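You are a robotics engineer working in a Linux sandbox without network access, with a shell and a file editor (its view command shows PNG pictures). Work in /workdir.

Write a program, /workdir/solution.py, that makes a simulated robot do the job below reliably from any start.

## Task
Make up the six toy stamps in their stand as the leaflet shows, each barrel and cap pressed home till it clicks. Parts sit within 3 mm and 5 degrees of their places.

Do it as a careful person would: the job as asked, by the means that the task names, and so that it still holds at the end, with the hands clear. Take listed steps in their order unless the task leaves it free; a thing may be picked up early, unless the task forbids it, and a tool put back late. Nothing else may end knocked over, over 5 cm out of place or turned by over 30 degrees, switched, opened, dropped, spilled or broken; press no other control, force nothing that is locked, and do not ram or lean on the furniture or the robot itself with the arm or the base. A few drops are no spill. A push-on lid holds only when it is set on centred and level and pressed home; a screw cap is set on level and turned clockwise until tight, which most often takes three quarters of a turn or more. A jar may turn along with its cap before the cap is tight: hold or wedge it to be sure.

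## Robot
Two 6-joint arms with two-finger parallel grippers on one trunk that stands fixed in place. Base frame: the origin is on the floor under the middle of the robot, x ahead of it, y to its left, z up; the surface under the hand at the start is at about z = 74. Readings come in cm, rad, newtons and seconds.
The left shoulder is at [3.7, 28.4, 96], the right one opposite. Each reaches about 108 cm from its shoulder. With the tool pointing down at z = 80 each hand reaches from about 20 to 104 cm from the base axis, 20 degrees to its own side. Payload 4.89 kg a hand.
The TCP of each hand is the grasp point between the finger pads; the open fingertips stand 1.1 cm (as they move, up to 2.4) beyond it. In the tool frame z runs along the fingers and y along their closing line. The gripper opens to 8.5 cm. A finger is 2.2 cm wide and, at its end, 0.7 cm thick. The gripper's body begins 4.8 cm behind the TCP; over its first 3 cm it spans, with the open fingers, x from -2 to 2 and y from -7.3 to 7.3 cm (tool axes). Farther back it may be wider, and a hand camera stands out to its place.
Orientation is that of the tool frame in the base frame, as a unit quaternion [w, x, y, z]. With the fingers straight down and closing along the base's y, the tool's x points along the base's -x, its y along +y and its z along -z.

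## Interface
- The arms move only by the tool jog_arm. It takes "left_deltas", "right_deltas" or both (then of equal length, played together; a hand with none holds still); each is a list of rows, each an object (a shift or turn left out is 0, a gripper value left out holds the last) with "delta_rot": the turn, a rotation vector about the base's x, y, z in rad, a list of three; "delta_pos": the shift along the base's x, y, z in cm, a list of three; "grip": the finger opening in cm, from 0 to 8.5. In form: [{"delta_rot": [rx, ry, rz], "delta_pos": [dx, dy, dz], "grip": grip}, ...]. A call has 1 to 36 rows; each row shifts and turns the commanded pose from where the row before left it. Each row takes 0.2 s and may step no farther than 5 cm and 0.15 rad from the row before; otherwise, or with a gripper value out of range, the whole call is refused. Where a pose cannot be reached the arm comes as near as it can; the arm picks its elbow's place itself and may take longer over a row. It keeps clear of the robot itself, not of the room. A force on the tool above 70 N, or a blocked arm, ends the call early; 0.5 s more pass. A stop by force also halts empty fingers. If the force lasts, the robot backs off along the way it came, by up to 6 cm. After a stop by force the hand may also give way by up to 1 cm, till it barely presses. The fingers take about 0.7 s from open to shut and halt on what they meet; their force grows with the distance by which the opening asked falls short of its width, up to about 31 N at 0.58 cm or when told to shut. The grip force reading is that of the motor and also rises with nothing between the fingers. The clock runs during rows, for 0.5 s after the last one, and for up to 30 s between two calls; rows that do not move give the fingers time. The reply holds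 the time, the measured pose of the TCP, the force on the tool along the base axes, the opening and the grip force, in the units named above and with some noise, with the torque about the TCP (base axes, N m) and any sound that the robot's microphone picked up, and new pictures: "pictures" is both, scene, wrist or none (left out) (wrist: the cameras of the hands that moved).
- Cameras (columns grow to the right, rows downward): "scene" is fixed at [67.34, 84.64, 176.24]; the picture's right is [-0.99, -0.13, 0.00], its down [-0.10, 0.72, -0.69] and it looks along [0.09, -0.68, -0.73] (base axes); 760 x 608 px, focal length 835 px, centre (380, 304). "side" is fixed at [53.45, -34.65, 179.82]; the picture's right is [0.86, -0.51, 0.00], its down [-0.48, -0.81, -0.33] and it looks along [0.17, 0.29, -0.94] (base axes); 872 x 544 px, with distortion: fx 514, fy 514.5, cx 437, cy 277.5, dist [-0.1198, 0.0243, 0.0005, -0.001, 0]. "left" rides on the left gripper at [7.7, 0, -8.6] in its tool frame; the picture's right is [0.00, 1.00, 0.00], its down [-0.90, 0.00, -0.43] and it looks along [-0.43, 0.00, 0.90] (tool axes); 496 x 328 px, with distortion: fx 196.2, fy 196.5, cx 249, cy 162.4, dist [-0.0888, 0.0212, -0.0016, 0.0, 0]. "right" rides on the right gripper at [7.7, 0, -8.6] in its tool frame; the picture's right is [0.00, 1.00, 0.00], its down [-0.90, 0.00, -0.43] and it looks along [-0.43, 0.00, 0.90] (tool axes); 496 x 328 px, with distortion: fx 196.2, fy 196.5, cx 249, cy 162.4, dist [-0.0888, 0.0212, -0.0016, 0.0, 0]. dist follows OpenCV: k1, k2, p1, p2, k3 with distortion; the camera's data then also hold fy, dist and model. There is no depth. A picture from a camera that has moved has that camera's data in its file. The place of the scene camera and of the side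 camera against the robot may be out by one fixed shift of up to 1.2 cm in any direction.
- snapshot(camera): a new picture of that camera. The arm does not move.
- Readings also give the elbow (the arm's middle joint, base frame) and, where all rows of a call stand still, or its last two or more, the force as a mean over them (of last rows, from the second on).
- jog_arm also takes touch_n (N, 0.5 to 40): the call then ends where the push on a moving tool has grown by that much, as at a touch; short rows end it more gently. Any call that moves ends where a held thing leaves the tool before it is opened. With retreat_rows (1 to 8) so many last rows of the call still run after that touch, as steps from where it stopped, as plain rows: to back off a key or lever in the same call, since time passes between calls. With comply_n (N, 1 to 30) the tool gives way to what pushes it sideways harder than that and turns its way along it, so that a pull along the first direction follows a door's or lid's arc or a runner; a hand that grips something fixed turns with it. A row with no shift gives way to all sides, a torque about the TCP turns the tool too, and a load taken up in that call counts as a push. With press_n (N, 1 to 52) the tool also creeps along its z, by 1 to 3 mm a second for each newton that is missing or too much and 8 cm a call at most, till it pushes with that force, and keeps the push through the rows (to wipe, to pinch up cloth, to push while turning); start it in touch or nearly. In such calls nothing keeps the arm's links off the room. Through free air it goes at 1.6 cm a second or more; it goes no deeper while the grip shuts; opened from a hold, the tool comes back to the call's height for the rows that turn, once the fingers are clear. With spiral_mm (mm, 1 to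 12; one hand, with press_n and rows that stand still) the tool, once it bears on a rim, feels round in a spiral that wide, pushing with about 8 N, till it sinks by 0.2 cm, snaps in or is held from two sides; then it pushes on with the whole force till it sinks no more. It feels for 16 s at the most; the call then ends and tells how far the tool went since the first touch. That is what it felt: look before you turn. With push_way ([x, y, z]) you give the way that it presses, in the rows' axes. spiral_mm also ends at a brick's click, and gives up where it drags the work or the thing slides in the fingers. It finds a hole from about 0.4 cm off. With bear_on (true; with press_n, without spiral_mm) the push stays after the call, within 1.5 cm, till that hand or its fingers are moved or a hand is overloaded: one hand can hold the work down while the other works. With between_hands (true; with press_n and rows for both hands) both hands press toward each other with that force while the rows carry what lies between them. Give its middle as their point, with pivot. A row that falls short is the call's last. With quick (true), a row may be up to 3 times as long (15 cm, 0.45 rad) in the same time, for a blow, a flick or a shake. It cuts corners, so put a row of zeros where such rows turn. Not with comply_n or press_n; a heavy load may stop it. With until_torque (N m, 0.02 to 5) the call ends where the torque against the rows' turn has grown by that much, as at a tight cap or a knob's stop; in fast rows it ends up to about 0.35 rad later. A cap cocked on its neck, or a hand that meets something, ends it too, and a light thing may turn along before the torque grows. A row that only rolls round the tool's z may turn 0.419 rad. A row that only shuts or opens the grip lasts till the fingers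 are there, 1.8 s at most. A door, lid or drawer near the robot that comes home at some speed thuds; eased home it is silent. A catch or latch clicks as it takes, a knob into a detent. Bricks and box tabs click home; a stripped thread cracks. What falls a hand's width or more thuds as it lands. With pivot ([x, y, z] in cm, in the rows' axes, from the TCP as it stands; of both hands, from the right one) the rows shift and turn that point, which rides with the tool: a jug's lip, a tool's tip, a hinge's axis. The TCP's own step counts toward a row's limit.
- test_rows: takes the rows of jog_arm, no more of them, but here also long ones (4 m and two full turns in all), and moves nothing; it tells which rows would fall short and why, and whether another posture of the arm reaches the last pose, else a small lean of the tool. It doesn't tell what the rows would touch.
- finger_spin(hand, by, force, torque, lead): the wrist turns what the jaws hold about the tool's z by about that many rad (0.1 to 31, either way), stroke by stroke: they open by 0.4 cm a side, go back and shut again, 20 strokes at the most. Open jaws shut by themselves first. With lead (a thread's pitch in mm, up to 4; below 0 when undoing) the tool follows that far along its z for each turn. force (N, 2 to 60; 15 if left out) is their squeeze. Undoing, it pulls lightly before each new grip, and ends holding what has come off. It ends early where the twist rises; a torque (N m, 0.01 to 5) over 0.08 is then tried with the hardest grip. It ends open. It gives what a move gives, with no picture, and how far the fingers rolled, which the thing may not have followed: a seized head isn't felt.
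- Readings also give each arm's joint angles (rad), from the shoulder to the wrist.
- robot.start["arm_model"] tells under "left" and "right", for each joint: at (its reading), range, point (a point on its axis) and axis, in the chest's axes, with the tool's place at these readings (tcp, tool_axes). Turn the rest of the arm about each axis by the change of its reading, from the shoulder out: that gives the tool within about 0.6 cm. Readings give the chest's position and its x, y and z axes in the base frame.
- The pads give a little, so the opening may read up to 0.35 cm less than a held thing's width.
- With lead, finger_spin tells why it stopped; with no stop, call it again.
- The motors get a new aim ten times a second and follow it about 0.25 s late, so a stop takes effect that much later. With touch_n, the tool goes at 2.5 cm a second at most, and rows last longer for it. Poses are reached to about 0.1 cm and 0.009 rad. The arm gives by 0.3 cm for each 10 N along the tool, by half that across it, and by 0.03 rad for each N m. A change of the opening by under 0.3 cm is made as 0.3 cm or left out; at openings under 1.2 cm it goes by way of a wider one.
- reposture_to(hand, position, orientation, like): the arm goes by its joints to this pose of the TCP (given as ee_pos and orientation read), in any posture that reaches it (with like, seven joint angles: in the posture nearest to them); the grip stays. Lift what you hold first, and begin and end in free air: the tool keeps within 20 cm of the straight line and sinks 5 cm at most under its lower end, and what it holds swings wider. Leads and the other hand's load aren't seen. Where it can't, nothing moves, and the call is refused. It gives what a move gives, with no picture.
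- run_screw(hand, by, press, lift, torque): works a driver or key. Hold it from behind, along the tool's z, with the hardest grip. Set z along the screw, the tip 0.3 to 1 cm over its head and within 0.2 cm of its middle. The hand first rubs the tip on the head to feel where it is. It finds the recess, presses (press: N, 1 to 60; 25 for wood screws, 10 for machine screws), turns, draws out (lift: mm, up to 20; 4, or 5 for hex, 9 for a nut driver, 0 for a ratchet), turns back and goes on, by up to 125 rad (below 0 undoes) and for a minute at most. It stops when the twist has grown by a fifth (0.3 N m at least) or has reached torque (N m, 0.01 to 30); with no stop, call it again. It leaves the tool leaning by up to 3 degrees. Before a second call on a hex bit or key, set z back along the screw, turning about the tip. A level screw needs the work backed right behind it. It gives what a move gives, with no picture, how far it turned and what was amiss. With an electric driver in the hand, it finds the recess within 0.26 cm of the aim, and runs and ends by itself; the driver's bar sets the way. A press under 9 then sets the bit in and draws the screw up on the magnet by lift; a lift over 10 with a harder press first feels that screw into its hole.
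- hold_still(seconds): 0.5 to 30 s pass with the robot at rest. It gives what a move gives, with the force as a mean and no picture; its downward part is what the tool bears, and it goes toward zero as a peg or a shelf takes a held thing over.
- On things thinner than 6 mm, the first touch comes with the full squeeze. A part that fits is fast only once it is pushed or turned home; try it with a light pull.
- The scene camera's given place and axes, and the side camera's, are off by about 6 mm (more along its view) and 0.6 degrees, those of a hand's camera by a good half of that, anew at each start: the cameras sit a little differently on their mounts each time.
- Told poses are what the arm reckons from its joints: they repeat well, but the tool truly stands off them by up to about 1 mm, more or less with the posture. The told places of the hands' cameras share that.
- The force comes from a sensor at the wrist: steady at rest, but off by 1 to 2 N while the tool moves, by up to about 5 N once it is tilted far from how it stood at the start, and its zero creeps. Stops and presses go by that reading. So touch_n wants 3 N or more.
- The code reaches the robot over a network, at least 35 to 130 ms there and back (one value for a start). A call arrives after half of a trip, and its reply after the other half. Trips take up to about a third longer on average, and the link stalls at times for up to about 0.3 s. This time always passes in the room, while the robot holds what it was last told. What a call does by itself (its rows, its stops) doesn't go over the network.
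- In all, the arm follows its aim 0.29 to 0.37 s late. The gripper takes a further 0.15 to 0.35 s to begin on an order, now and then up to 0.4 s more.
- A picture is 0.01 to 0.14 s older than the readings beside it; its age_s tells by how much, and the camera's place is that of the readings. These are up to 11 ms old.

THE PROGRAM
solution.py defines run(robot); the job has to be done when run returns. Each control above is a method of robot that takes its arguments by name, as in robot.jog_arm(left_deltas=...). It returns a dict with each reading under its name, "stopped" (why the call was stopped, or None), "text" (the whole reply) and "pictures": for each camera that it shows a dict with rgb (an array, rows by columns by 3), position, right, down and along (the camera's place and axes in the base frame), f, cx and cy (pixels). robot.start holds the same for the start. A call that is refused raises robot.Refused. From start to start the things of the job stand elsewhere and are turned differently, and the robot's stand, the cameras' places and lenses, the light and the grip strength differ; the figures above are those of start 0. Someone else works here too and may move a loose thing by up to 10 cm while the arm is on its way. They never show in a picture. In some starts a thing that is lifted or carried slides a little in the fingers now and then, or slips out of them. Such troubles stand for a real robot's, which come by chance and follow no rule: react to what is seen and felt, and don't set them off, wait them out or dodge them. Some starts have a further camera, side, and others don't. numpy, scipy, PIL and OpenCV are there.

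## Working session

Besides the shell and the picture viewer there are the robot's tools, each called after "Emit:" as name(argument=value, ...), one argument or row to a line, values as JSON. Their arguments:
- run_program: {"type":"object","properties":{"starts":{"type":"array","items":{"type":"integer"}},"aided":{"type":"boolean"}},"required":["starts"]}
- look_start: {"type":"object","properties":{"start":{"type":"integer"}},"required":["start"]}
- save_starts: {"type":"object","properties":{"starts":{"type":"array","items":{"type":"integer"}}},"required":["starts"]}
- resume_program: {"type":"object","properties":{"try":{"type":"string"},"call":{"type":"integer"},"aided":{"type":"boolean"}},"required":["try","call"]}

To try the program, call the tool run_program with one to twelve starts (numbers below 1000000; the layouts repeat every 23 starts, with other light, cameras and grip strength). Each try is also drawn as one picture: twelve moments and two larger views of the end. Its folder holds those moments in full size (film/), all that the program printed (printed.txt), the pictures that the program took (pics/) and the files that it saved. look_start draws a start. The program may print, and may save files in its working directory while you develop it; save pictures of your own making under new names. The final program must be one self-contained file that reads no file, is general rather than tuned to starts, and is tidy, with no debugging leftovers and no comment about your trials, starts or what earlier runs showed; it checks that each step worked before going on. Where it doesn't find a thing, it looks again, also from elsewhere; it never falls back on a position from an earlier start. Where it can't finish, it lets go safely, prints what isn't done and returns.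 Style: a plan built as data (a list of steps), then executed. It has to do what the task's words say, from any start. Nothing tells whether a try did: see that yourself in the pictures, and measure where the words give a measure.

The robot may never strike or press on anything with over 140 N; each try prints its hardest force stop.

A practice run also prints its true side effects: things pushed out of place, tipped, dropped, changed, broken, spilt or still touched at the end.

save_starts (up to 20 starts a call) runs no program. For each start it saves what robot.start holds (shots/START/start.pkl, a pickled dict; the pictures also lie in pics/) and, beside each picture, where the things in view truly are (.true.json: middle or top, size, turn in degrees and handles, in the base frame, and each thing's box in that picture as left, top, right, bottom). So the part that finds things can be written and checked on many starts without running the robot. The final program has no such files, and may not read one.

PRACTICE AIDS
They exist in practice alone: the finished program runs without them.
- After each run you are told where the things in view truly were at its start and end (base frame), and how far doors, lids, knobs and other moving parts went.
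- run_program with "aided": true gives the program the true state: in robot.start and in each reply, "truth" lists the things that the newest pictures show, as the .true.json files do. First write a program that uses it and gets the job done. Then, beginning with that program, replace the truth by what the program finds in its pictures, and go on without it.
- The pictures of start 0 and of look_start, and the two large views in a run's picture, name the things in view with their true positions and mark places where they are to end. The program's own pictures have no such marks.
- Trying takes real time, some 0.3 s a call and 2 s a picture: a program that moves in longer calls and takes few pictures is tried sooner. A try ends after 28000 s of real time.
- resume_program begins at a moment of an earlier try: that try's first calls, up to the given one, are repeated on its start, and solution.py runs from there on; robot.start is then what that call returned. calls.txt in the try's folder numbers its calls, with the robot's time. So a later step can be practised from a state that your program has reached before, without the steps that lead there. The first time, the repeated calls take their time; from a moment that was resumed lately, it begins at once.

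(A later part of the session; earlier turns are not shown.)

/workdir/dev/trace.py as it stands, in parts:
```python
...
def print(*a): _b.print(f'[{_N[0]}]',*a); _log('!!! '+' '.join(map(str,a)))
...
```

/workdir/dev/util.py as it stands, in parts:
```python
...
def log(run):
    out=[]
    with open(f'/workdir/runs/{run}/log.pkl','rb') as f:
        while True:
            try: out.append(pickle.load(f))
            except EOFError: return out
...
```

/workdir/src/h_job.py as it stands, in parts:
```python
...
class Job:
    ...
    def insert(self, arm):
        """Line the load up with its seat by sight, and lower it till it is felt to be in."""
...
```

```bash
cd /workdir && cat src/g_plan.py src/b_view.py
```

```text
# ----------------------------------------------------------------------------- choosing holds and viewpoints

Grip = namedtuple("Grip", "width opening holds penalties")  # holds are poses of the tool in the part's frame
Move = namedtuple("Move", "cost arm grip hold stop")  # stop is a pose on the mat, or None to go straight home

SPINS = turn(Z, np.arange(0, 360, 12))
SLACK, SQUEEZE = 1.0, 0.8  # how far the fingers open beyond a part's width, and are asked to shut within it
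DETOUR = 3.5  # the cost of setting a part down on the way to take it anew


def wall_grip(kind, width, wall, lowest):
    """Holds across a part at every lean to its axis, the pads covering as much of its wall as they can.

    The pads keep off the table however the part rests, and above the given height when it is upright.
    """
    shape, leans, holds = SHAPES[kind], np.arange(-174, 181, 6), []
    ends = lattice(np.arange(-1.5, 1.5, 0.05), [0], np.arange(-2.2, 2.2, 0.05)).reshape(-1, 3)
    line = np.linspace(*wall, 20)[:, None] * Z
    for lean in leans:
        tool = turn(Y, 180 - lean)
        x, _, z = (ends[:, None] + PAD_HALF * np.outer([-1, 1], tool[:3, 0])).T
        too_deep = ((z < lowest) & (abs(lean) <= 60) | (z > shape.half - 0.3) & (abs(lean) >= 120)
                    | (x * np.sign(lean) > shape.radius - 0.4) & (30 <= abs(lean) <= 150))
        across, _, along = ((line - ends[:, None]) @ tool[:3, :3]).T
        cover = np.sqrt(np.maximum(np.minimum(PAD_HALF - np.abs(across), -along), 0)).sum(0)
        holds.append(shift(ends[np.argmax(cover * ~too_deep.any(0))]) @ tool @ shift(-Z * tip_reach(width)))
    aslant = (np.clip(leans, -60, 60) / np.where(leans > 0, 25, 35)) ** 2
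    return Grip(width, width + SLACK, np.array(holds), aslant * (kind != "barrel"))


def shallow(grip, depth):
    """The same holds with the fingers less deep, for a tight corner."""
    return grip._replace(holds=grip.holds @ shift(-Z * depth), penalties=grip.penalties + 4)


def askew(grip, degrees):
    """Holds at an angle to a lying part, which the shutting fingers turn into line."""
    return shallow(grip._replace(opening=5.9, holds=turn(X, degrees) @ grip.holds, penalties=grip.penalties + 3), 0.3)


WALLS = {"cup": wall_grip("cup", 3.3, (-0.82, 0.82), -0.05),
         "barrel": wall_grip("barrel", 3.25, (-1.1, 1.43), -0.95),
         "cap": wall_grip("cap", 3.0, (-0.69, 0.63), -0.42)}
ENDS = Grip(4.5, 4.5 + SLACK, np.array([frame(-side * Y, -side * Z, X, X * (1 - tip_reach(4.5))) for side in (-1, 1)]),
            np.full(2, 3.0))
GRIPS = {kind: [grip, shallow(grip, 0.4)] for kind, grip in WALLS.items()}
GRIPS["barrel"] += [ENDS, shallow(ENDS, 0.5), askew(WALLS["barrel"], -30), askew(WALLS["barrel"], 30)]
FINGERTIPS = Grip(0, 0, np.array([turn(Y, 180 - lean) @ shift([-PAD_HALF * np.sign(lean), 0, -tip_reach(0)])
                                  for lean in range(-24, 25, 6)]), np.abs(np.arange(-24, 25, 6)) / 12)


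def cheapest(costs, lack):
    """The index of the least cost; if all are infinite, the trouble names what is lacking."""
    if not np.isfinite(np.min(costs, initial=np.inf)):
        raise NoRoom(f"there is no {lack}")
    return np.unravel_index(np.argmin(costs), np.shape(costs))


def free_spots(world, count=4):
    """Places on the mat with room round them, some way apart."""
    bare = (np.abs(world.relief()[0] - MAT_Z) < 0.05) & ~world.occupied
    room = cv2.distanceTransform(bare.astype(np.uint8), cv2.DIST_L2, 5) * CELL
    merit = np.where(room > 2.8, np.minimum(room, 6) - 0.06 * norm(SPOTS - WORKSPACE[:2, 3] + [6, 0]), -np.inf)
    spots = []
    while len(spots) < count and np.isfinite(merit.max()):
        spots.append(np.r_[SPOTS[np.unravel_index(merit.argmax(), merit.shape)], MAT_Z])
        merit[norm(SPOTS - spots[-1][:2]) < 9] = -np.inf
    return spots


def grip_costs(arm, grip, pose, relief, wanted=True):
    """For each hold and spin, how awkward it is to have the hand round a part at this pose."""
    tools = pose @ SPINS @ grip.holds[:, None]
    slant = np.abs(90 - angle(tools[..., :3, 1], Z))
    return arm.cost(tools, grip.opening, relief, wanted & (slant < 20)) + (slant / 10) ** 2


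def best_move(arm, grip, costs, stop=None):
    costs = costs + grip.penalties[:, None]
    hold, spin = np.unravel_index(costs.argmin(), costs.shape)
    return Move(costs.min(), arm, grip, SPINS[spin] @ grip.holds[hold], stop)


def plan_move(world, arms, thing, aside=False):
    """The best way to take a part: to bring it home at once, or to set it down first where it can be taken better."""
    kind, walls, relief = thing.kind, WALLS[thing.kind], world.relief([thing])
    home, home_relief = world.seat(thing.colour) @ shift(Z * HOME[kind]), world.relief([thing, thing.colour])
    home_costs = [grip_costs(arm, walls, home, home_relief) for arm in arms]

    def straight(pose, turns):
        """The best move home for a part that may arrive there in so many turns about its axis."""
        legible = kind != "cap" or angle(axis_of(pose), Z) < 35
        arrivals = [np.tile(costs.reshape(len(costs), turns, -1).min(1), turns) for costs in home_costs]
        return min((best_move(arm, walls, arrival + grip_costs(arm, walls, pose, relief, legible & (arrival < np.inf)))
                    for arm, arrival in zip(arms, arrivals)), key=lambda move: move.cost)
    moves = [] if aside else [straight(thing.pose, symmetry(kind, thing.colour))]
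    if aside or moves[0].cost > DETOUR + 1:
        takes = [(arm, grip, grip_costs(arm, grip, thing.pose, relief)) for arm in arms for grip in GRIPS[kind]]
        takes = sorted(takes, key=lambda take: best_move(*take).cost)[:4]
        stances = (USUAL_STANCE[kind], 90) if angle(axis_of(thing.pose), Z) > 135 else (USUAL_STANCE[kind],)
        rests = [rest for stance, rest in RESTS[kind] if stance in stances]
        for stop in (shift(spot) @ rest for spot in free_spots(world) for rest in rests):
            onward = DETOUR + min(straight(stop, len(SPINS)).cost, 20)
            for arm, grip, take in takes:
                put = grip_costs(arm, grip, stop, relief, np.isfinite(take).any(1)[:, None]).min(1)[:, None]
                moves.append(best_move(arm, grip, take + put + onward, stop))
    return moves[cheapest([move.cost for move in moves], f"room to take the {thing.colour} {kind}")[0]]


def will_be_walled_in(world, arms, thing):
    """Whether a part gets much harder to take once the parts that come before it stand in the stand."""
    def awkwardness(earlier):
        bare = copy(world)
        bare.things, bare.built = [], {colour: sum(part[1] == colour for part in earlier) for colour in HUES}
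        relief = bare.relief()
        return min(best_move(arm, grip, grip_costs(arm, grip, thing.pose, relief)).cost
                   for arm in arms for grip in GRIPS[thing.kind])
    return awkwardness(PARTS[:PARTS.index((thing.kind, thing.colour))]) > awkwardness([]) + 2


def plan_on_stamp(world, arms, colour, grip, poses):
    """The best arm and hold for work on a stamp, in which the hand goes through all the poses."""
    relief, holds = world.relief([colour]), SPINS @ grip.holds[:, None]
    costs = [np.max([arm.cost(pose @ holds, grip.opening, relief) for pose in poses], axis=0)
             + grip.penalties[:, None] + arm.effort(poses[0] @ holds) for arm in arms]
    arm, hold, spin = cheapest(costs, f"room for a hand over the {colour} stamp")
    return arms[arm], holds[hold, spin]


def view_cost(eyes, point, relief):
    """How poor a view of the point each place gives, by its slant and by what stands in between."""
    towards = unit(eyes - point)
    line = point + towards[..., None, :] * np.arange(3.5, 10)[:, None]
    hidden = (line[..., 2] < relief[-1][cells(line)]).any(-1)
    return ((angle(towards, Z) - 22) / 18) ** 2 + 2 * hidden


def vantage(world, arms, point, earlier):
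    """An arm and a pose from which its camera has a close look at the point, other than the earlier ones."""
    relief, costs, poses = world.relief(), [], []
    for arm in arms:
        leans = turn(unit(np.cross(point - arm.shoulder, Z)), np.arange(0, 37, 12))
        tools = shift(point) @ leans[:, None] @ SPINS @ DOWN @ shift([-1.24, 0, -9.3])
        eyes = place_of(tools @ arm.mount)
        repeat = sum(2 * ramp(angle(eyes - point, eye - point), 35, 15) for eye in earlier)
        costs.append(arm.cost(tools, WIDE_OPEN, relief, lift=0) + arm.effort(tools)
                     + view_cost(eyes, point, relief) + repeat)
        poses.append(tools)
    arm, lean, spin = cheapest(costs, f"place from which to look at {point.round()}")
    return arms[arm], poses[arm][lean, spin]


def seat_vantage(world, arm, goal, point):
    """A pose near the goal, turned like it, from which the camera sees the point past the hand and its load."""
    offsets = lattice(np.arange(-6, 6.1, 1.5), np.arange(-6, 6.1, 1.5), [3.5, 6, 8.5]).reshape(-1, 3)
    tools, relief = shift(offsets) @ goal, world.relief()
    cameras = tools @ arm.mount
    seen = carry(inv(cameras), point[None])
    own = carry(inv(arm.mount), np.concatenate([arm.load, hand_points(arm.opening)[0]]))
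    free = angle(seen, own[own[:, 2] > 3]).min(1) - np.degrees(1.8 / norm(seen[:, 0]))
    costs = (arm.cost(tools, arm.opening, relief, lift=0, load=arm.load) + norm(offsets) / 8
             + 0.5 * view_cost(place_of(cameras), point, relief)
             + 4 * ramp(free, 1.5, -10) + 4 * ramp(angle(seen[:, 0], Z), 24, 36))
    return tools[cheapest(costs, "place from which to see the seat")]
# ----------------------------------------------------------------------------- pictures

TONES = np.array([[1, -1, 0], [0.5, 0.5, -1], [0, 0.3, 0]])  # edges are judged by colour more than by brightness


class View:
    """One picture of a hand's camera, balanced so that the mat is a grey of brightness 1."""

    def __init__(self, picture, tool, opening, mount, mat, last_grey):
        self.tool, self.pose = tool, tool @ mount
        self.lens = np.array([[picture["f"], 0, picture["cx"]],
                              [0, picture.get("fy", picture["f"]), picture["cy"]], [0, 0, 1]])
        self.dist = np.array(picture.get("dist", np.zeros(5)), float)
        self.rgb = cv2.GaussianBlur(picture["rgb"].astype(np.float32), (0, 0), 0.6)
        self.open = np.pad(np.ones(np.subtract(self.rgb.shape[:2], 6), np.float32), 3)
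        self.open = self.behind([carry(tool, box_skin(*box, 1.5)) for box in finger_boxes(opening)]).open
        self.grey = self.mat_grey(mat, last_grey)
        self.rgb /= self.grey
        self.maps = {}

    def behind(self, solids):
        """The same view with the pixels shut that these solids, given as clouds of points, cover."""
        view = copy(self)
        view.open = self.open.copy()
        for points in solids:
            points = carry(inv(self.pose), points)
            points = points[points[:, 2] > 0.4 * norm(points)]
            if len(points) > 2:
                hull = cv2.convexHull(self.pixels(points).round().astype(np.int32))
                cv2.fillConvexPoly(view.open, hull, 0)
                cv2.polylines(view.open, [hull], True, 0, 3)
        return view

    def mat_grey(self, mat, last_grey):
        """The commonest colour among the cooler pixels where the mat lies."""
        rows, columns = self.open.shape
        pixels = np.mgrid[0:columns:4, 0:rows:4].reshape(2, -1).T
        on_mat = outside(mat, MAT_HALF, self.on_level(pixels, MAT_Z)) < 0
        u, v = pixels[self.shows(pixels) & on_mat].T
        if len(u) < 600 and last_grey is not None:
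            return last_grey
        logs = np.log(self.rgb[v, u] + 1)
        coolness = logs[:, 2] - logs[:, 0]
        low, high = np.percentile(coolness, [55, 88])
        centre = np.median(logs[(coolness >= low) & (coolness <= high)], axis=0)
        for _ in range(6):
            off = logs - centre
            weight = np.exp(-(off.mean(1) / 0.3) ** 2 - off.var(1) / 0.05 ** 2) + 1e-9
            centre = weight @ logs / weight.sum()
        return np.exp(centre).astype(np.float32)

    def likeness(self, name):
        """How much each pixel looks like the named paint, or like wood, mat, white and so on."""
        if name not in self.maps:
            hue, sat, value = cv2.split(cv2.cvtColor(self.rgb, cv2.COLOR_RGB2HSV))
            if name == "bright":
                found = value
            elif name == "white":
                found = ramp(self.rgb.min(2), 1.0, 1.35) * ramp(sat, 0.35, 0.2)
            elif name == "mat":
                found = ramp(sat, 0.22, 0.12) * ramp(value, 0.45, 0.6) * ramp(value, 1.7, 1.4)
            elif name == "pale":
                found = ramp(sat, 0.26, 0.18) * ramp(value, 0.5, 0.7)
            elif name == "ground":
                found = np.maximum(self.likeness("mat"), self.likeness("wood") * ramp(value, 0.7, 0.9))
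            elif name == "wood":
                found = ramp(np.abs(hue - WOOD_HUE), 14, 8) * ramp(sat, 0.15, 0.3) * ramp(sat, 0.7, 0.55)
            else:
                low, high, fade = HUES[name]
                off = np.abs(wrap(hue - (low + high) / 2)) - (high - low) / 2
                found = ramp(off, fade, 0) * ramp(sat * value, 0.08, 0.2) * ramp(sat, 0.12, 0.24)
                if name in ("orange", "yellow"):
                    found *= ramp((hue - WOOD_HUE) * np.sign(low - WOOD_HUE) / 8 + (sat - 0.45) / 0.25, 0.6, 1.1)
            self.maps[name] = found.astype(np.float32)
        return self.maps[name]

    def pixels(self, points):
        """Pixels of points given in the camera's frame; those far outside the picture are pushed off it."""
        x, y = np.moveaxis(points[..., :2] / np.maximum(points[..., 2:], 1e-3), -1, 0)
        r = np.minimum(x * x + y * y, 4)
        k1, k2, p1, p2, k3 = self.dist
        gain = 1 + r * (k1 + r * (k2 + r * k3))
        cross = np.clip(x * y, -4, 4)
        u = x * gain + 2 * p1 * cross + p2 * (r + 2 * np.minimum(x * x, 4))
        v = y * gain + 2 * p2 * cross + p1 * (r + 2 * np.minimum(y * y, 4))
        return np.clip(np.stack([u, v], axis=-1), -9, 9) * self.lens.diagonal()[:2] + self.lens[:2, 2]

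    def project(self, points):
        return self.pixels((points - place_of(self.pose)) @ self.pose[:3, :3])

    def range_to(self, point):
        return norm(point - place_of(self.pose))

    def rays(self, pixels):
        """Directions, in the camera's frame, through the pixels."""
        if not len(pixels):
            return np.zeros((0, 3))
        flat = cv2.undistortPointsIter(np.reshape(pixels, (-1, 1, 2)).astype(float), self.lens, self.dist,
                                       None, None, (cv2.TERM_CRITERIA_COUNT, 15, 0))[:, 0]
        return unit(np.c_[flat, np.ones(len(flat))])

    def on_level(self, pixels, z):
        rays = self.rays(pixels) @ self.pose[:3, :3].T
        return place_of(self.pose) + rays * (z - self.pose[2, 3]) / np.minimum(rays[:, 2:], -1e-3)

    @staticmethod
    def read(image, pixels):
        """Values of the image at a list or a grid of pixels, and zero outside it."""
        grid = np.asarray(pixels, np.float32).reshape(len(pixels), -1, 2)
        values = cv2.remap(image, grid[..., 0], grid[..., 1], cv2.INTER_LINEAR)
        return values.reshape(np.shape(pixels)[:-1] + image.shape[2:])

    def shows(self, pixels):
        """Which pixels lie in the picture and are not covered."""
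        return self.read(self.open, pixels) > 0.5


def find_edges(view, pixels, normals, gates, reach):
    """Search each normal for the edge where the gate's likeness falls; gives offsets and weights."""
    steps = np.arange(-reach - 2, reach + 2.1, 0.5)
    line = pixels[:, None] + normals[:, None] * steps[:, None]
    tones = view.read(view.rgb, line) @ TONES.T
    likeness = np.zeros(line.shape[:2])
    for name in set(gates):
        likeness[gates == name] = view.read(view.likeness(name), line[gates == name])
    slope = norm(tones[:, 5:-3] - tones[:, 3:-5])
    fall = np.clip(likeness[:, :-8] - likeness[:, 8:], 0, 1)
    offsets = steps[4:-4]
    peak = (slope[:, 1:-1] >= slope[:, :-2]) & (slope[:, 1:-1] >= slope[:, 2:])
    merit = (slope * fall * np.exp(-0.5 * (offsets / reach) ** 2))[:, 1:-1] * peak
    rows, best = np.arange(len(pixels)), merit.argmax(1) + 1
    before, top, after = (slope[rows, best + i] for i in (-1, 0, 1))
    between = np.clip((after - before) / np.maximum(4 * top - 2 * before - 2 * after, 1e-6), -1, 1)
    weights = ramp(fall[rows, best], 0.15, 0.6) * ramp(top, 0.02, 0.12) * (merit.max(1) > 0)
    return offsets[best] + 0.5 * between, weights


def align(views, edges_of, placing, spread, reaches):
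    """Fit parameters so that a model's edges lie on the pictures' edges.

    placing(x, view) gives the model's pose in that camera's frame, edges_of(view, that pose) its edge points,
    their normals in the picture and their gates. Each parameter is drawn to zero as its spread says.
    Gives the parameters and the share of the edge points that found their edge.
    """
    x, share = np.zeros(len(spread)), 0.0
    for reach in reaches:
        slopes, errors, weights = [], [], []
        for view in views:
            pose = placing(x, view)
            points, normals, gates = edges_of(view, pose)
            if len(points):
                pixels = view.pixels(carry(pose, points))
                offsets, found = find_edges(view, pixels, normals, gates, reach)
                nudged = np.stack([placing(x + d, view) for d in 0.01 * np.eye(len(x))])
                slopes.append(dot(view.pixels(carry(nudged, points)) - pixels, normals).T / 0.01)
                errors.append(offsets)
                weights.append(found)
        if not errors:
            return x, 0.0
        slopes, errors, weights = np.concatenate(slopes), np.concatenate(errors), np.concatenate(weights)
        step, prior = np.zeros(len(x)), np.diag(1 / np.square(spread))
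        for scale in np.array([1, 0.5, 0.25, 0.2]) * reach:
            trust = weights / (1 + ((errors - slopes @ step) / scale) ** 2) ** 2
            step = np.linalg.solve(slopes.T * trust @ slopes + prior, slopes.T * trust @ errors - prior @ x)
        x = x + step
        share = np.mean((np.abs(errors - slopes @ step) < 0.9) & (weights > 0.2))
    return x, share


def edge_normals(view, pose, points, tangents):
    """Pixels of model points and the picture's normals to their tangents."""
    pixels = view.pixels(carry(pose, points))
    along = unit(view.pixels(carry(pose, points + 0.01 * tangents)) - pixels)
    return pixels, along[:, ::-1] * [1, -1]
```

```bash
cd /workdir && cat src/e_world.py; ls dev; ls runs | tail -30
```

```text
# ----------------------------------------------------------------------------- what is on the table

CELL = 0.25
CORNER = np.array([40.0, -85.0])
SPOTS = CORNER + CELL * lattice(np.arange(360), np.arange(600))  # the cells of the table's maps
COARSE = SPOTS[::2, ::2]


def cells(points):
    index = np.clip(np.rint((points[..., :2] - CORNER) / CELL).astype(int), 0, np.subtract(SPOTS.shape[:2], 1))
    return index[..., 0], index[..., 1]


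def from_above(views, z, name):
    """The named likeness on a level, for each view, with NaN where the view doesn't show it."""
    points = np.dstack([COARSE, np.full(COARSE.shape[:2], z)])
    maps = []
    for view in views:
        pixels = view.project(points)
        maps.append(np.where(view.shows(pixels), view.read(view.likeness(name), pixels), np.nan))
    return np.ma.masked_invalid(maps)


def find_slab(views, half, z, top, ground):
    """The pose of the rectangle that looks like `top` inside and like `ground` outside, and its contrast."""
    contrast = (from_above(views, z, top) - from_above(views, z, ground)).mean(0).filled(0).astype(np.float32)
    steps = np.arange(-42, 42.1, 2 * CELL)
    found = []
    for yaw in range(-90, 90, 3):
        beyond = outside(turn(Z, yaw), half, lattice(steps, steps))
        inner, outer = (beyond < 0) & (beyond > -4), (beyond > 0.7) & (beyond < 3.5)
        kernel = (inner / inner.sum() - outer / outer.sum()).astype(np.float32)
        scores = cv2.filter2D(contrast, -1, kernel, borderType=cv2.BORDER_CONSTANT)
        found.append((scores.max(), yaw, *COARSE[np.unravel_index(scores.argmax(), scores.shape)]))
    score, yaw, x, y = max(found)
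    return shift([x, y, z]) @ turn(Z, yaw), score


def fit_slab(views, edges, pose, spread, reaches):
    """Refine where a slab lies and how it is turned."""
    def moved(x):
        return nudge(pose, [x[0], x[1], 0, 0, 0, x[2]])
    x, share = align(views, edges, lambda x, view: inv(view.pose) @ moved(x), spread, reaches)
    return moved(x), share


def calibrate(views, stand):
    """How a camera truly sits on its hand, and where that hand finds the stand, from views all round it."""
    def solution(x):
        return MOUNT @ nudge(np.eye(4), x[:6]), nudge(stand, [x[6], x[7], 0, 0, 0, x[8]])

    def placing(x, view):
        mount, pose = solution(x)
        return inv(view.tool @ mount) @ pose
    x, share = align(views, STAND_EDGES, placing, [0.5, 0.5, 0.5, 1, 1, 1, 2, 2, 5], [10, 8, 5, 3, 2, 2])
    return *solution(x), share


def resting(kind, stance, yaw=0.0):
    """A part's pose on the level z = 0: stance 0 is upright, 90 on its side and 180 upside down."""
    pose = turn(Z, yaw) @ turn(Y, stance + 3.4 * (kind == "barrel" and stance == 90))
    return shift(-Z * carry(pose, SHAPES[kind].skin)[:, 2].min()) @ pose


USUAL_STANCE = {"cup": 0, "barrel": 90, "cap": 0}
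RESTS = {kind: [(stance, resting(kind, stance, yaw)) for stance in (0, 90, 180)
                for yaw in (range(0, 360, 24) if stance == 90 else [0])] for kind in KINDS}


@dataclass(eq=False)
class Thing:
    """A loose part as last seen; `guesses` holds a score and a pose for each kind that it might be."""
    colour: str
    guesses: dict
    view: View = None
    clarity: float = 0.0

    @property
    def kind(self):
        return max(self.guesses, key=lambda kind: self.guesses[kind][0])

    @property
    def score(self):
        return self.guesses[self.kind][0]

    @property
    def pose(self):
        return self.guesses[self.kind][1]


def recognise(patch, footings, kinds, spread):
    """For each kind, the pose resting on one of the footings that best explains the patch, with its score."""
    guesses = {}
    for kind in kinds:
        shape, rough, fitted = SHAPES[kind], {}, []
        for (index, footing), (stance, rest) in product(enumerate(footings), RESTS[kind]):
            pose = shift(patch.match(shape, footing @ rest)[1]) @ footing @ rest
            score = patch.match(shape, pose)[0]
            if score > rough.get((index, stance), (0,))[0]:
                rough[index, stance] = score, pose
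        for (_, stance), (score, pose) in rough.items():
            if score > max(best for best, _ in rough.values()) - 0.2:
                score, pose = patch.fit(shape, pose, spread)
                fitted.append((score - 0.08 * (stance != USUAL_STANCE[kind]), pose))
        if fitted:
            guesses[kind] = max(fitted, key=lambda guess: guess[0])
    return guesses


def paint_spots(view, z):
    """For each colour, the middle of each part's worth of paint on this level that has mat or table round it."""
    def round_about(values):
        ring = (disc(9.9) - np.pad(disc(6.9), 3)).astype(np.float32)
        sums = [cv2.filter2D(v.astype(np.float32), -1, ring / ring.sum()) for v in (values.filled(0), ~values.mask)]
        return sums[0] / np.maximum(sums[1], 0.1)
    on_ground = round_about(from_above([view], z, "ground")[0]) > 0.2
    spots = {colour: [] for colour in HUES}
    for colour, found in spots.items():
        seen = from_above([view], z, colour)[0]
        paint = binary_fill_holes(cv2.morphologyEx((seen.filled(0) > 0.3).astype(np.uint8), cv2.MORPH_CLOSE, disc(2.4)))
        depth = cv2.GaussianBlur(cv2.distanceTransform(paint.astype(np.uint8), cv2.DIST_L2, 5), (0, 0), 1) * 2 * CELL
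        peaks = (depth > 0.7) & (depth >= cv2.dilate(depth, disc(4.2))) & on_ground & (round_about(seen) < 0.35)
        for spot in COARSE[peaks][np.argsort(-depth[peaks])]:
            if all(norm(spot - other[:2]) > 2.5 for other in found):
                found.append(np.r_[spot, z])
    return spots


MARGINS = (0.25, 0.6, 1.25)  # how far sideways the three height maps stand off from things
TRAY_TOP, LEAFLET_SLOPE = TABLE_Z + 10, 1.75


class World:
    """The mat, the stand with what is built in it, the loose parts, and what else is in the way."""

    def __init__(self):
        self.mat = self.stand = WORKSPACE  # until they have been seen
        self.fixed = np.full(SPOTS.shape[:2], TABLE_Z, np.float32)
        self.occupied = np.zeros(SPOTS.shape[:2], bool)  # where something unseen has been felt
        self.things = []
        self.built = {colour: 0 for colour in HUES}  # how many parts of each stamp are in the stand

    def map_fixed(self, views):
        """Heights of table and mat, of the leaflet that leans behind the mat and of the tray beside it."""
        heights = np.where(outside(self.mat, MAT_HALF, SPOTS) < 0, MAT_Z, TABLE_Z)
        pale = from_above(views, TABLE_Z, "pale").mean(0).filled(0).astype(np.float32)
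        pale = cv2.resize(pale, None, fx=2, fy=2) > 0.5
        x, y = np.moveaxis((SPOTS - self.mat[:2, 3]) @ self.mat[:2, :2], -1, 0) / MAT_HALF[:, None, None]

        def filled(zone):
            """The convex outline of the largest pale area in the zone, small things left out."""
            mask = cv2.morphologyEx((pale & zone).astype(np.uint8), cv2.MORPH_CLOSE, disc(10))
            blobs = cv2.findContours(cv2.morphologyEx(mask, cv2.MORPH_OPEN, disc(7)), cv2.RETR_EXTERNAL,
                                     cv2.CHAIN_APPROX_SIMPLE)[0]
            hulls = [cv2.convexHull(blob) for blob in sorted(blobs, key=cv2.contourArea)[-1:]]
            return cv2.drawContours(np.zeros_like(mask), hulls, -1, 1, -1)
        leaflet = np.maximum.accumulate(filled((x > 1.08) & (x < 2.1) & (np.abs(y) < 1.05)), axis=0)
        heights += LEAFLET_SLOPE * CELL * np.cumsum(leaflet, axis=0) + 0.5 * leaflet
        for side in (-1, 1):
            tray = cv2.dilate(filled((side * y > 1.15) & (x > -1.1) & (x < 2.1)), disc(2))
            heights = np.maximum(heights, tray * TRAY_TOP)
        self.fixed = heights.astype(np.float32)

    def floor(self, point):
        """Height of what a part would rest on there."""
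        slabs = ((self.stand, STAND_HALF), (self.mat, MAT_HALF))
        return next((pose[2, 3] for pose, half in slabs if outside(pose, half, point) < 0), TABLE_Z)

    def footings(self, point):
        """The planes on which a part may rest there: level, or tipped off the mat's edge."""
        beyond, planes = outside(self.mat, MAT_HALF, point), [shift([*point[:2], self.floor(point)])]
        if -0.6 < beyond < 2.2:
            outward = unit(outside(self.mat, MAT_HALF, point + 0.01 * np.eye(3)) - beyond)
            planes = [shift([*point[:2], z]) for z, likely in ((MAT_Z, beyond < 1), (TABLE_Z, beyond > 1)) if likely]
            planes.append(shift([*point[:2], MAT_Z - 0.2]) @ turn(np.cross(Z, outward), 19))
        return planes

    def uneven(self, point):
        """Whether a part there might lie across an edge or a hole."""
        return abs(outside(self.mat, MAT_HALF, point)) < 2.4 or outside(self.stand, STAND_HALF, point) < 2.0

    def seat(self, colour):
        """The pose of a stamp's foot in its hole."""
        return self.stand @ shift(HOLES[colour])

    def stack(self, colour):
        """The shape of what stands in a stamp's hole, if anything does."""
        return STACKS[KINDS[self.built[colour] - 1]] if self.built[colour] else None

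    def solids(self, without=()):
        """Shape and pose of the loose parts and the stamps, without the given things and colours of stamps."""
        return ([(SHAPES[thing.kind], thing.pose) for thing in self.things if thing not in without]
                + [(self.stack(colour), self.seat(colour)) for colour in HUES
                   if self.built[colour] and colour not in without])

    def relief(self, without=()):
        """Maps of the top height of everything, one for each margin."""
        heights = self.fixed.copy()
        heights[outside(self.stand, STAND_HALF, SPOTS) < 0] = STAND_Z
        for shape, pose in self.solids(without):
            points = carry(pose, shape.skin)
            np.maximum.at(heights, cells(points), points[:, 2])
        return np.stack([cv2.dilate(heights, disc(margin / CELL + 0.2)) for margin in MARGINS])

    def sight(self, view, point, without=()):
        """The view with all shut that may hide what is at the point."""
        nearer = [carry(pose, shape.hull) for shape, pose in self.solids(without)]
        nearer = [hull for hull in nearer if view.range_to(hull).min() < view.range_to(point) - 1.5]
        if outside(self.stand, STAND_HALF, point) > 0:
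            block = carry(self.stand, box_skin([*-STAND_HALF, MAT_Z - STAND_Z], [*STAND_HALF, 0], 2))
            line = np.linspace(point, place_of(view.pose), 40)
            if (outside(self.stand, STAND_HALF, line[line[:, 2] < STAND_Z + 1.5]) < 0.5).any():
                nearer.append(block)
        return view.behind(nearer)

    def without_stamps(self, view):
        return view.behind([carry(pose, shape.hull * [1.15, 1.15, 1.04]) for shape, pose in self.solids(self.things)])

    def without_stand_paint(self, view):
        """The view with the stamps and the coloured name on the stand's front shut."""
        if place_of(inv(self.stand) @ view.pose)[0] < -STAND_HALF[0]:
            front = box_skin([-STAND_HALF[0] - 0.1, -8.5, -2.6], [-STAND_HALF[0], 8.5, -0.1], 2)
            view = view.behind([carry(self.stand, front)])
        return self.without_stamps(view)

    def follow_stand(self, views):
        """Take in where the stand is now, be it near its last place or far from it."""
        def refined(start):
            trial = copy(self)
            trial.stand = start
            clear = [trial.without_stamps(view) for view in views]
            return fit_slab(clear, STAND_EDGES, start, [2, 2, 5], (10, 8, 5, 3, 2, 2))
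        rough = find_slab(views, STAND_HALF, STAND_Z, "wood", "mat")[0]
        stand, share = max(refined(self.stand), refined(rough), key=lambda fit: fit[1])
        if share > 0.5:
            self.stand = stand
            self.things = [thing for thing in self.things if outside(stand, STAND_HALF, place_of(thing.pose)) > 0]

    def update(self, view, afresh=None):
        """Bring the loose parts up to date with a view; those of the colour `afresh` are all judged anew."""
        open_view, eye = self.without_stand_paint(view), place_of(view.pose)

        def in_range(point):
            return view.range_to(point) < 45 and angle(point - eye, -Z) < 56
        for thing in [thing for thing in self.things if in_range(place_of(thing.pose))]:
            sight = self.sight(open_view, place_of(thing.pose), [thing])
            pixels = view.project(carry(thing.pose, SHAPES[thing.kind].hull * 0.85))
            if sight.shows(pixels).mean() > 0.8 and view.read(view.likeness(thing.colour), pixels).mean() < 0.1:
                self.things.remove(thing)
        for colour, spots in paint_spots(open_view, MAT_Z + 1.2).items():
            for spot in spots:
                on_stand = spot + (eye - spot) * (STAND_Z - MAT_Z) / (eye[2] - spot[2])
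                point = on_stand if outside(self.stand, STAND_HALF, on_stand) < 0 else spot
                behind_mat = (point - place_of(self.mat)) @ self.mat[:3, 0] - MAT_HALF[0]
                in_the_open = self.fixed[cells(point)] < self.floor(point) + 3 and behind_mat < 8
                if in_range(point) and in_the_open and self.built[colour] < len(KINDS):
                    neighbours = [other for other in spots if other is not spot]
                    self.note(view, open_view, colour, point, neighbours, colour == afresh)
        view.maps.clear()

    def note(self, view, open_view, colour, point, neighbours, afresh):
        """Take in the paint seen at a point, unless a thing there is known from a better view."""
        ray = unit(point - place_of(view.pose))
        known = [thing for thing in self.things
                 if thing.colour == colour and norm(np.cross(place_of(thing.pose) - point, ray)) < 1.8]
        patch = Patch(self.sight(open_view, point, known), colour, point, neighbours)
        clarity = patch.whole ** 6 / view.range_to(point)
        for thing in [] if afresh and patch.whole > 0.6 and view.range_to(point) < 24 else known:
            still_there = patch.whole < 0.8 or patch.match(SHAPES[thing.kind], thing.pose)[0] > 0.6
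            if still_there and clarity < thing.clarity * (0.5 if afresh else 1.25):
                return
        spread = [0.5, 0.5, 0.1, 4, 4, 15] if self.uneven(point) else [0.5, 0.5, LOCKED, LOCKED, LOCKED, 15]
        guesses = recognise(patch, self.footings(point), KINDS[self.built[colour]:], spread)
        new = Thing(colour, guesses, view, clarity)
        if guesses and new.score > 0.33:
            clash = [thing for thing in self.things if norm((place_of(thing.pose) - place_of(new.pose))[:2]) < 2.2]
            if all(thing.colour == colour or thing.score < new.score for thing in clash):
                self.things = [thing for thing in self.things if thing not in known + clash] + [new]


build.sh
cal.pkl
cal2.pkl
calls.py
caps.pkl
collect.py
colstat.py
cupset.pkl
exp1.py
hand0.pkl
hand1.pkl
handset.pkl
hook_stand.py
id0.pkl
id1.pkl
insp0.pkl
insp1.pkl
labels.pkl
labset.pkl
load.py
loads.py
mini.py
mk_hand.py
mk_hand2.py
mk_insp.py
mk_lab.py
old_shape.py
pics.py
rec.py
snap.py
t_cal.py
t_cl.py
t_cup.py
t_cup2.py
t_dbg.py
t_dead.py
t_dead2.py
t_find.py
t_hand0.py
t_hand1.py
t_hand2.py
t_hand3.py
t_hand4.py
t_hand5.py
t_hand6.py
t_hand7.py
t_hue.py
t_id.py
t_id2.py
t_ins.py
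t_insp.py
t_lab.py
t_lab2.py
t_lab3.py
t_lab4.py
t_lab5.py
t_mem.py
t_plan.py
t_rec.py
t_shape.py
t_spots.py
t_tilt.py
t_world.py
t_world2.py
tr.sh
trace.py
util.py
012_start0
013_start1
013_start2
013_start3
013_start4
014_start1
014_start20
014_start3
014_start4
015_start10
015_start12
015_start13
015_start15
015_start16
015_start17
015_start21
015_start5
015_start6
015_start7
015_start8
015_start9
016_start0
016_start11
016_start14
016_start15
016_start18
016_start19
016_start2
016_start22
016_start6
```

```bash
cd /workdir && cat dev/t_ins.py && cat dev/trace.py && python dev/t_ins.py runs/016_* 2>&1 | tail -60
```

```text
import sys,re; sys.path.insert(0,'/workdir/dev')
from util import *
np.set_printoptions(suppress=True,precision=2,linewidth=200)
HOMEZ={'cup':77.5,'barrel':79.55,'cap':81.7}; R={}
for run in sys.argv[1:]:
    L=log(run); cur=None; A=[]
    for line in open(f'/workdir/runs/{run}/trace.txt'):
        m=re.match(r'\[(\d+)\] load: (\w+) (\w+) d .* world (\[.*?\]) tilt',line)
        if m:
            r=L[int(m[1])][2]; h=list(r['pictures'])[0]; cur=dict(run=run,call=m[1],k=m[3],c=m[2],goal=HOMEZ[m[3]]+r[h+'_ee_pos'][2]-eval(m[4])[2],z=[]); A.append(cur); continue
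        m=re.match(r"\[(\d+)\]\s+\w+ \{'(touch|press)_n': (\d+).*?\} z (\S+)",line)
        if m and cur: cur['z'].append((m[2][0]+m[3]+('*' if 'snap' in line else ''),round(float(m[4])-cur['goal'],2)))
        if 'inspect' in line or '!!!' in line: cur=None
    for a,b in zip(A,A[1:]+[None]):
        again=b and (a['k'],a['c'])==(b['k'],b['c'])
        z=[v for n,v in a['z'] if n.rstrip('*') in('t4','t6')]
        if again or not z or any('p' in n for n,_ in a['z']): print(run,a['call'],a['c'],a['k'],a['z'],'again' if again else '')
        else: R.setdefault(a['k'],[]).append(z[-1])
for k in R: print(k,len(R[k]),np.percentile(R[k],[0,5,25,50,75,95,100]))

# ---- development trace ----
import time as _t, builtins as _b
def _r(x,n=2): return np.round(np.array(x,float),n).tolist()
def _wrap(cls,name,say):
    f=getattr(cls,name)
    def g(s,*a,**k):
        out=f(s,*a,**k)
        try: m=say(s,out,*a,**k)
        except Exception as e: m=repr(e)
        if m: _log(f'{name}: {m}')
        return out
    setattr(cls,name,g)
_N=[0]; _LOG=open('trace.txt','w')
def _log(m): _LOG.write(f'[{_N[0]}] {m}\n'); _LOG.flush()
def print(*a): _b.print(f'[{_N[0]}]',*a); _log('!!! '+' '.join(map(str,a)))
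def _P(p): return f'{_r(place_of(p))} tilt {angle(axis_of(p),Z):.1f} ax {heading(axis_of(p)):.0f} x {heading(p[:3,0]):.1f}'
_play=Arm.play
def _pl(s,rows,**k):
    _N[0]+=1
    try: return _play(s,rows,**k)
    finally:
        r=s.reply; ex=[l[:75] for l in r['text'].split('\n') if not l.startswith(('left','right','chest','clock','picture'))]
        if 'touch_n' in k or 'press_n' in k or r['stopped'] or ex: _log(f"   {s.name} {k} z {s.tool[2,3]:.2f} F {r[s.name+'_ft_force']} w {s.opening} {ex}"[:330])
Arm.play=_pl
_wrap(Job,'get_bearings',lambda s,o,*a:f'stand {_P(s.world.stand)} mat {_P(s.world.mat)} things {len(s.world.things)}')
_wrap(Job,'find',lambda s,o,k,c:f'{c} {k} {o.score:.2f} {_P(o.pose)}')
_pm=plan_move
def plan_move(w,a,t,**k):
    m=_pm(w,a,t,**k); T=t.pose@m.hold
    lean=angle(axis_of(m.hold),-Z)*np.sign(np.cross(axis_of(m.hold),-Z)@m.hold[:3,1])
    _log(f'plan: {m.cost:.1f} {m.arm.name} w{m.grip.width}/{m.grip.opening}/{m.grip.penalties.min():.0f} lean {lean:.0f} tilt {angle(axis_of(T),-Z):.0f} roll {m.arm.roll(T):.0f} stop {None if m.stop is None else _r(place_of(m.stop),0)}'); return m
_ex=Job.examine_load
def _e(s,arm,view):
    b=arm.held.pose; _ex(s,arm,view); a=arm.held.pose
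    _log(f'load: {arm.held.colour} {arm.held.kind} d {_r(place_of(a)-place_of(b))} rot {_r(np.degrees(rotation_between(b,a)),1)} world {_P(view.tool@a)}')
Job.examine_load=_e
_wrap(Job,'find_seat',lambda s,o,arm,v:f'{_r(place_of(o)-place_of(s.world.seat(arm.held.colour)))}')
_wrap(Job,'inspect',lambda s,o,k,c:f'{c} {k} '+(f'None built {s.world.built[c]}' if o is None else _P(o)+f' off {_r(place_of(o)-place_of(s.world.seat(c))-Z*HOME[k])}'))
_wrap(Job,'fit',lambda s,o,k,c,*a:f'===== {c} {k} done t={s.arms[0].reply.get("clock")},{s.arms[1].reply.get("clock")} cpu {_t.process_time():.0f}')
_wrap(Job,'set_aside',lambda s,o,k,c:f'{c} {k}')
_wrap(Job,'true_up',lambda s,o,c,p:f'{c} {s.crookedness(c,p):.1f}')
_wrap(Job,'check_stand',lambda s,o:f'stand {_P(s.world.stand)} things {[(t.colour,t.kind,round(t.score,2)) for t in s.world.things]}'[:400])
_fs=fit_slab
def fit_slab(v,e,p,sp,r):
    o=_fs(v,e,p,sp,r)
    if len(v)>1: _log(f'   slab {_P(p)} -> {_P(o[0])} share {o[1]:.2f}')
    return o
Traceback (most recent call last):
  File "/workdir/dev/t_ins.py", line 6, in <module>
    L=log(run); cur=None; A=[]
  File "/workdir/dev/util.py", line 45, in log
    with open(f'/workdir/runs/{run}/log.pkl','rb') as f:
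         ~~~~^^^^^^^^^^^^^^^^^^^^^^^^^^^^^^^^^^^^^
FileNotFoundError: [Errno 2] No such file or directory: '/workdir/runs/runs/016_start0/log.pkl'
```

```bash
cd /workdir && python dev/t_ins.py $(cd runs; ls -d 015_* 016_* | grep -v 015_start6) 2>&1 | tail -60; df -h /workdir | tail -1
```

```text
015_start10 242 green cup [('t4', 0.48), ('t6', 0.47)] again
015_start15 248 green cup [('t4', 0.38), ('t6', 0.33)] again
015_start15 291 purple cup [('t4', 0.61), ('t6', 0.61)] again
015_start15 298 purple cup [('t4', 0.93), ('t6', 0.84), ('p8', 0.4)] again
015_start15 306 purple cup [('t4', 0.67), ('t6', 0.66), ('p8', 0.18)] again
015_start15 333 purple cup [('t4', 0.72), ('t6', 0.72)] again
015_start15 340 purple cup [('t4', 0.75), ('t6', 0.75), ('p8', 0.08)] again
015_start15 366 purple cup [('t4', 0.71), ('t6', 0.71)] again
015_start15 373 purple cup [('t4', 0.65), ('t6', 0.64), ('p8', 0.08)] 
015_start16 52 red cup [('t4', 0.31), ('t6', 0.33)] again
015_start21 271 blue cup [('t4', 0.5), ('t6', 0.37)] again
015_start7 66 red cup [('t4', 0.43), ('t6', 0.42)] again
015_start7 263 green cup [('t4', 0.51), ('t6', 0.43)] again
015_start8 146 yellow barrel [('t4', 1.0), ('t6', 0.99)] again
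015_start8 153 yellow barrel [('t4', 0.98), ('t6', 0.98), ('p8', 0.0)] 
016_start15 85 yellow cup [('t4', 0.56), ('t6', 0.49)] again
016_start15 206 yellow barrel [('t4', 0.84), ('t6', 0.83)] again
016_start15 213 yellow barrel [('t4', 0.87), ('t6', 0.87), ('p8', -0.13)] 
016_start18 69 orange cup [('t4', 1.28)] again
016_start18 285 blue cup [('t4', 0.44), ('t6', 0.3)] again
016_start18 292 blue cup [('t4', 0.36), ('t6', 0.31), ('p8', 0.01)] 
016_start19 69 red cup [('t4', 0.52), ('t6', 0.34)] again
016_start2 68 orange cup [('t4', 0.54), ('t6', 0.44)] again
016_start2 75 orange cup [('t4', 0.38), ('t6', 0.38), ('p8', 0.08)] 
016_start22 266 green cup [('t4', 0.33), ('t6', 0.33)] again
016_start22 292 blue cup [('t4', 0.61), ('t6', 0.58)] again
016_start22 299 blue cup [('t4', 0.68), ('t6', 0.66), ('p8', 0.08)] 
cup 116 [-0.1  -0.06 -0.04  0.    0.04  0.26  0.3 ]
barrel 118 [-0.16 -0.08  0.07  0.1   0.13  0.19  0.4 ]
cap 120 [-0.05 -0.03  0.    0.05  0.09  0.15  0.18]
/dev/vda        252G  6.0G   76G   8% /
```

```bash
cd /workdir && ls runs/016_start0 && cat dev/util.py && grep "inspect: .* cap" runs/016_start0/trace.txt | head -20 && python - <<'E'
import sys; sys.path.insert(0,'dev')
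from util import *
L=log('016_start0')
print(len(L)); r=L[-3][2]; print(r.keys())
for i in range(len(L)-1,0,-1):
    if L[i][2].get('truth'): print(i,L[i][2]['truth']); break
E
```

```text
bearings.pkl
calls.txt
film
film.png
log.pkl
pics
printed.txt
solution.py
trace.txt
import numpy as np, cv2, json, pickle, glob
from PIL import Image
def K(p): return np.array([[p['f'],0,p['cx']],[0,p.get('fy',p['f']),p['cy']],[0,0,1.]])
def D(p): return np.array(p.get('dist',[0,0,0,0,0]),float)
def Rc(p): return np.array([p['right'],p['down'],p['along']],float)
def rays(p,uv):
    uv=np.array(uv,float).reshape(-1,1,2)
    n=cv2.undistortPointsIter(uv,K(p),D(p),None,None,(3,30,1e-9)).reshape(-1,2)
    return np.c_[n,np.ones(len(n))]@Rc(p)
def onz(p,uv,z):
    d=rays(p,uv); o=np.array(p['position']); return o+d*((z-o[2])/d[:,2:3])
def proj(p,X):
    c=(np.array(X,float).reshape(-1,3)-p['position'])@Rc(p).T
    return cv2.projectPoints(c,np.zeros(3),np.zeros(3),K(p),D(p))[0].reshape(-1,2)
def tri(obs):
    A=np.zeros((3,3));b=np.zeros(3)
    for p,uv in obs:
        d=rays(p,uv)[0];d/=np.linalg.norm(d);M=np.eye(3)-np.outer(d,d);A+=M;b+=M@p['position']
    return np.linalg.solve(A,b)
def load(png):
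    p=json.load(open(png[:-4]+'.json')); p={k:(np.array(v) if isinstance(v,list) else v) for k,v in p.items()}
    p['rgb']=np.array(Image.open(png).convert('RGB')); return p
def start(i): return pickle.load(open(f'/workdir/shots/{i}/start.pkl','rb'))
def truth(i):
    T={}
    for f in glob.glob(f'/workdir/shots/{i}/pics/*.true.json'):
        for t in json.load(open(f))['things']: T[t['name']]=t
    return T
def sheet(ims,cols,path,scale=1):
    ims=[Image.fromarray(m) if isinstance(m,np.ndarray) else m for m in ims]
    if scale!=1: ims=[m.resize((int(m.width*scale),int(m.height*scale)),Image.LANCZOS) for m in ims]
    w=max(m.width for m in ims);h=max(m.height for m in ims)
    W=Image.new('RGB',(w*cols,h*((len(ims)+cols-1)//cols)))
    for i,m in enumerate(ims): W.paste(m,(w*(i%cols),h*(i//cols)))
    W.save(path)
def plane(p,o,ex,ey,w,h,s):
    u,v=np.meshgrid(np.arange(w)/s,np.arange(h)/s)
    X=np.array(o)+u[...,None]*np.array(ex)+v[...,None]*np.array(ey)
    c=(X-p['position'])@Rc(p).T; z=np.maximum(c[...,2],1e-3); x=c[...,0]/z;y=c[...,1]/z;r=x*x+y*y;d=D(p)
    k=1+d[0]*r+d[1]*r*r
    U=(x*k+2*d[2]*x*y+d[3]*(r+2*x*x))*p['f']+p['cx'];V=(y*k+2*d[3]*x*y+d[2]*(r+2*y*y))*p.get('fy',p['f'])+p['cy']
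    return cv2.remap(p['rgb'],U.astype('f4'),V.astype('f4'),cv2.INTER_CUBIC)
def log(run):
    out=[]
    with open(f'/workdir/runs/{run}/log.pkl','rb') as f:
        while True:
            try: out.append(pickle.load(f))
            except EOFError: return out
from scipy.spatial.transform import Rotation as Rot
COLL=[1,2,5,6,8,11,12,16,18,20,21,22]
def tool(r,h):
    q=r[h+'_orientation'];T=np.eye(4);T[:3,:3]=Rot.from_quat([*q[1:],q[0]]).as_matrix();T[:3,3]=r[h+'_ee_pos'];return T
def shots(run):
    return [(h,r,p) for n,k,r in log(run)[1:] for h,p in (r.get('pictures') or {}).items() if h in('left','right')]
[181] inspect: red cap [87.82, 1.36, 81.67] tilt 0.0 ax 1 x 0.4 off [0.06, 0.06, -0.03]
[199] inspect: orange cap [87.82, -4.87, 81.67] tilt 0.0 ax 12 x 35.9 off [0.06, -0.01, -0.03]
[217] inspect: yellow cap [87.82, -10.98, 81.67] tilt 0.0 ax 25 x 143.9 off [0.07, 0.03, -0.03]
[363] inspect: green cap [81.69, 1.35, 81.68] tilt 0.0 ax -48 x -72.0 off [0.06, 0.05, -0.02]
[382] inspect: blue cap [81.65, -4.81, 81.68] tilt 0.0 ax 38 x -2.0 off [0.02, 0.04, -0.02]
[403] inspect: purple cap [81.59, -11.03, 81.68] tilt 0.0 ax -32 x -1.0 off [-0.03, -0.03, -0.02]
[413] inspect: red cap [87.89, 1.34, 81.67] tilt 0.0 ax 35 x 0.6 off [0.05, 0.05, -0.03]
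[415] inspect: orange cap [87.86, -4.88, 81.67] tilt 0.0 ax -85 x 35.9 off [0.03, -0.02, -0.03]
[417] inspect: yellow cap [87.83, -11.03, 81.67] tilt 0.0 ax 40 x -0.6 off [0.02, -0.03, -0.03]
[419] inspect: green cap [81.73, 1.35, 81.67] tilt 0.0 ax -87 x 143.4 off [0.04, 0.05, -0.03]
[421] inspect: blue cap [81.68, -4.82, 81.68] tilt 0.0 ax 40 x -0.1 off [0.0, 0.03, -0.02]
[423] inspect: purple cap [81.58, -11.05, 81.68] tilt 0.0 ax 24 x 0.1 off [-0.08, -0.06, -0.02]
425
dict_keys(['stopped', 'text', 'clock', 'left_ee_pos', 'left_orientation', 'left_ft_force', 'left_torque', 'left_gripper_width', 'left_grip_force', 'left_joint angles', 'left_elbow', 'right_ee_pos', 'right_orientation', 'right_ft_force', 'right_torque', 'right_gripper_width', 'right_grip_force', 'right_joint angles', 'right_elbow', "right joints allow a turn about the tool's z of", 'chest position', 'chest axes', 'truth', 'pictures'])
424 [{'name': 'red dust cup', 'centre': [87.8, 1.4, 77.5], 'size': [3.4, 3.4, 1.8], 'yaw': -158.0, 'tilt': 0, 'foot_top_z': [76.6, 78.4]}, {'name': 'orange dust cup', 'centre': [87.8, -4.9, 77.5], 'size': [3.4, 3.4, 1.8], 'yaw': 103.0, 'tilt': 0, 'foot_top_z': [76.6, 78.4]}, {'name': 'yellow dust cup', 'centre': [87.8, -11.0, 77.5], 'size': [3.4, 3.4, 1.8], 'yaw': 106.0, 'tilt': 0, 'foot_top_z': [76.6, 78.4]}, {'name': 'green dust cup', 'centre': [81.6, 1.4, 77.5], 'size': [3.4, 3.4, 1.8], 'yaw': -107.0, 'tilt': 0, 'foot_top_z': [76.6, 78.4]}, {'name': 'blue dust cup', 'centre': [81.6, -4.8, 77.5], 'size': [3.4, 3.4, 1.8], 'yaw': -65.0, 'tilt': 0, 'foot_top_z': [76.6, 78.4]}, {'name': 'purple dust cup', 'centre': [81.6, -11.0, 77.5], 'size': [3.4, 3.4, 1.8], 'yaw': -136.0, 'tilt': 0, 'foot_top_z': [76.6, 78.4]}, {'name': 'red stamp barrel', 'centre': [87.8, 1.4, 79.6], 'size':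 [3.3, 3.3, 4.5], 'yaw': -98.0, 'tilt': 0, 'foot_top_z': [77.3, 81.8]}, {'name': 'red picture cap', 'centre': [87.8, 1.4, 81.7], 'size': [3.1, 3.1, 1.4], 'yaw': -89.0, 'tilt': 0, 'foot_top_z': [81.0, 82.4]}, {'name': 'orange stamp barrel', 'centre': [87.8, -4.9, 79.6], 'size': [3.3, 3.3, 4.5], 'yaw': -122.0, 'tilt': 0, 'foot_top_z': [77.3, 81.8]}, {'name': 'orange picture cap', 'centre': [87.8, -4.9, 81.7], 'size': [3.1, 3.1, 1.4], 'yaw': -126.0, 'tilt': 0, 'foot_top_z': [81.0, 82.4]}, {'name': 'yellow stamp barrel', 'centre': [87.8, -11.0, 79.6], 'size': [3.3, 3.3, 4.5], 'yaw': -177.0, 'tilt': 0, 'foot_top_z': [77.3, 81.8]}, {'name': 'yellow picture cap', 'centre': [87.8, -11.0, 81.7], 'size': [3.1, 3.1, 1.4], 'yaw': 126.0, 'tilt': 0, 'foot_top_z': [81.0, 82.4]}, {'name': 'green stamp barrel', 'centre': [81.6, 1.4, 79.6], 'size': [3.3, 3.3, 4.5], 'yaw': 120.0, 'tilt': 0, 'foot_top_z': [77.3, 81.8]}, {'name': 'green picture cap', 'centre': [81.6, 1.4, 81.7], 'size': [3.1, 3.1, 1.4], 'yaw': -162.0, 'tilt': 0, 'foot_top_z': [81.0, 82.4]}, {'name': 'blue stamp barrel', 'centre': [81.6, -4.8, 79.6], 'size': [3.3, 3.3, 4.5], 'yaw': -142.0, 'tilt': 0, 'foot_top_z': [77.3, 81.8]}, {'name': 'blue picture cap', 'centre': [81.6, -4.8, 81.7], 'size': [3.1, 3.1, 1.4], 'yaw': -90.0, 'tilt': 0, 'foot_top_z': [81.0, 82.4]}]
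```

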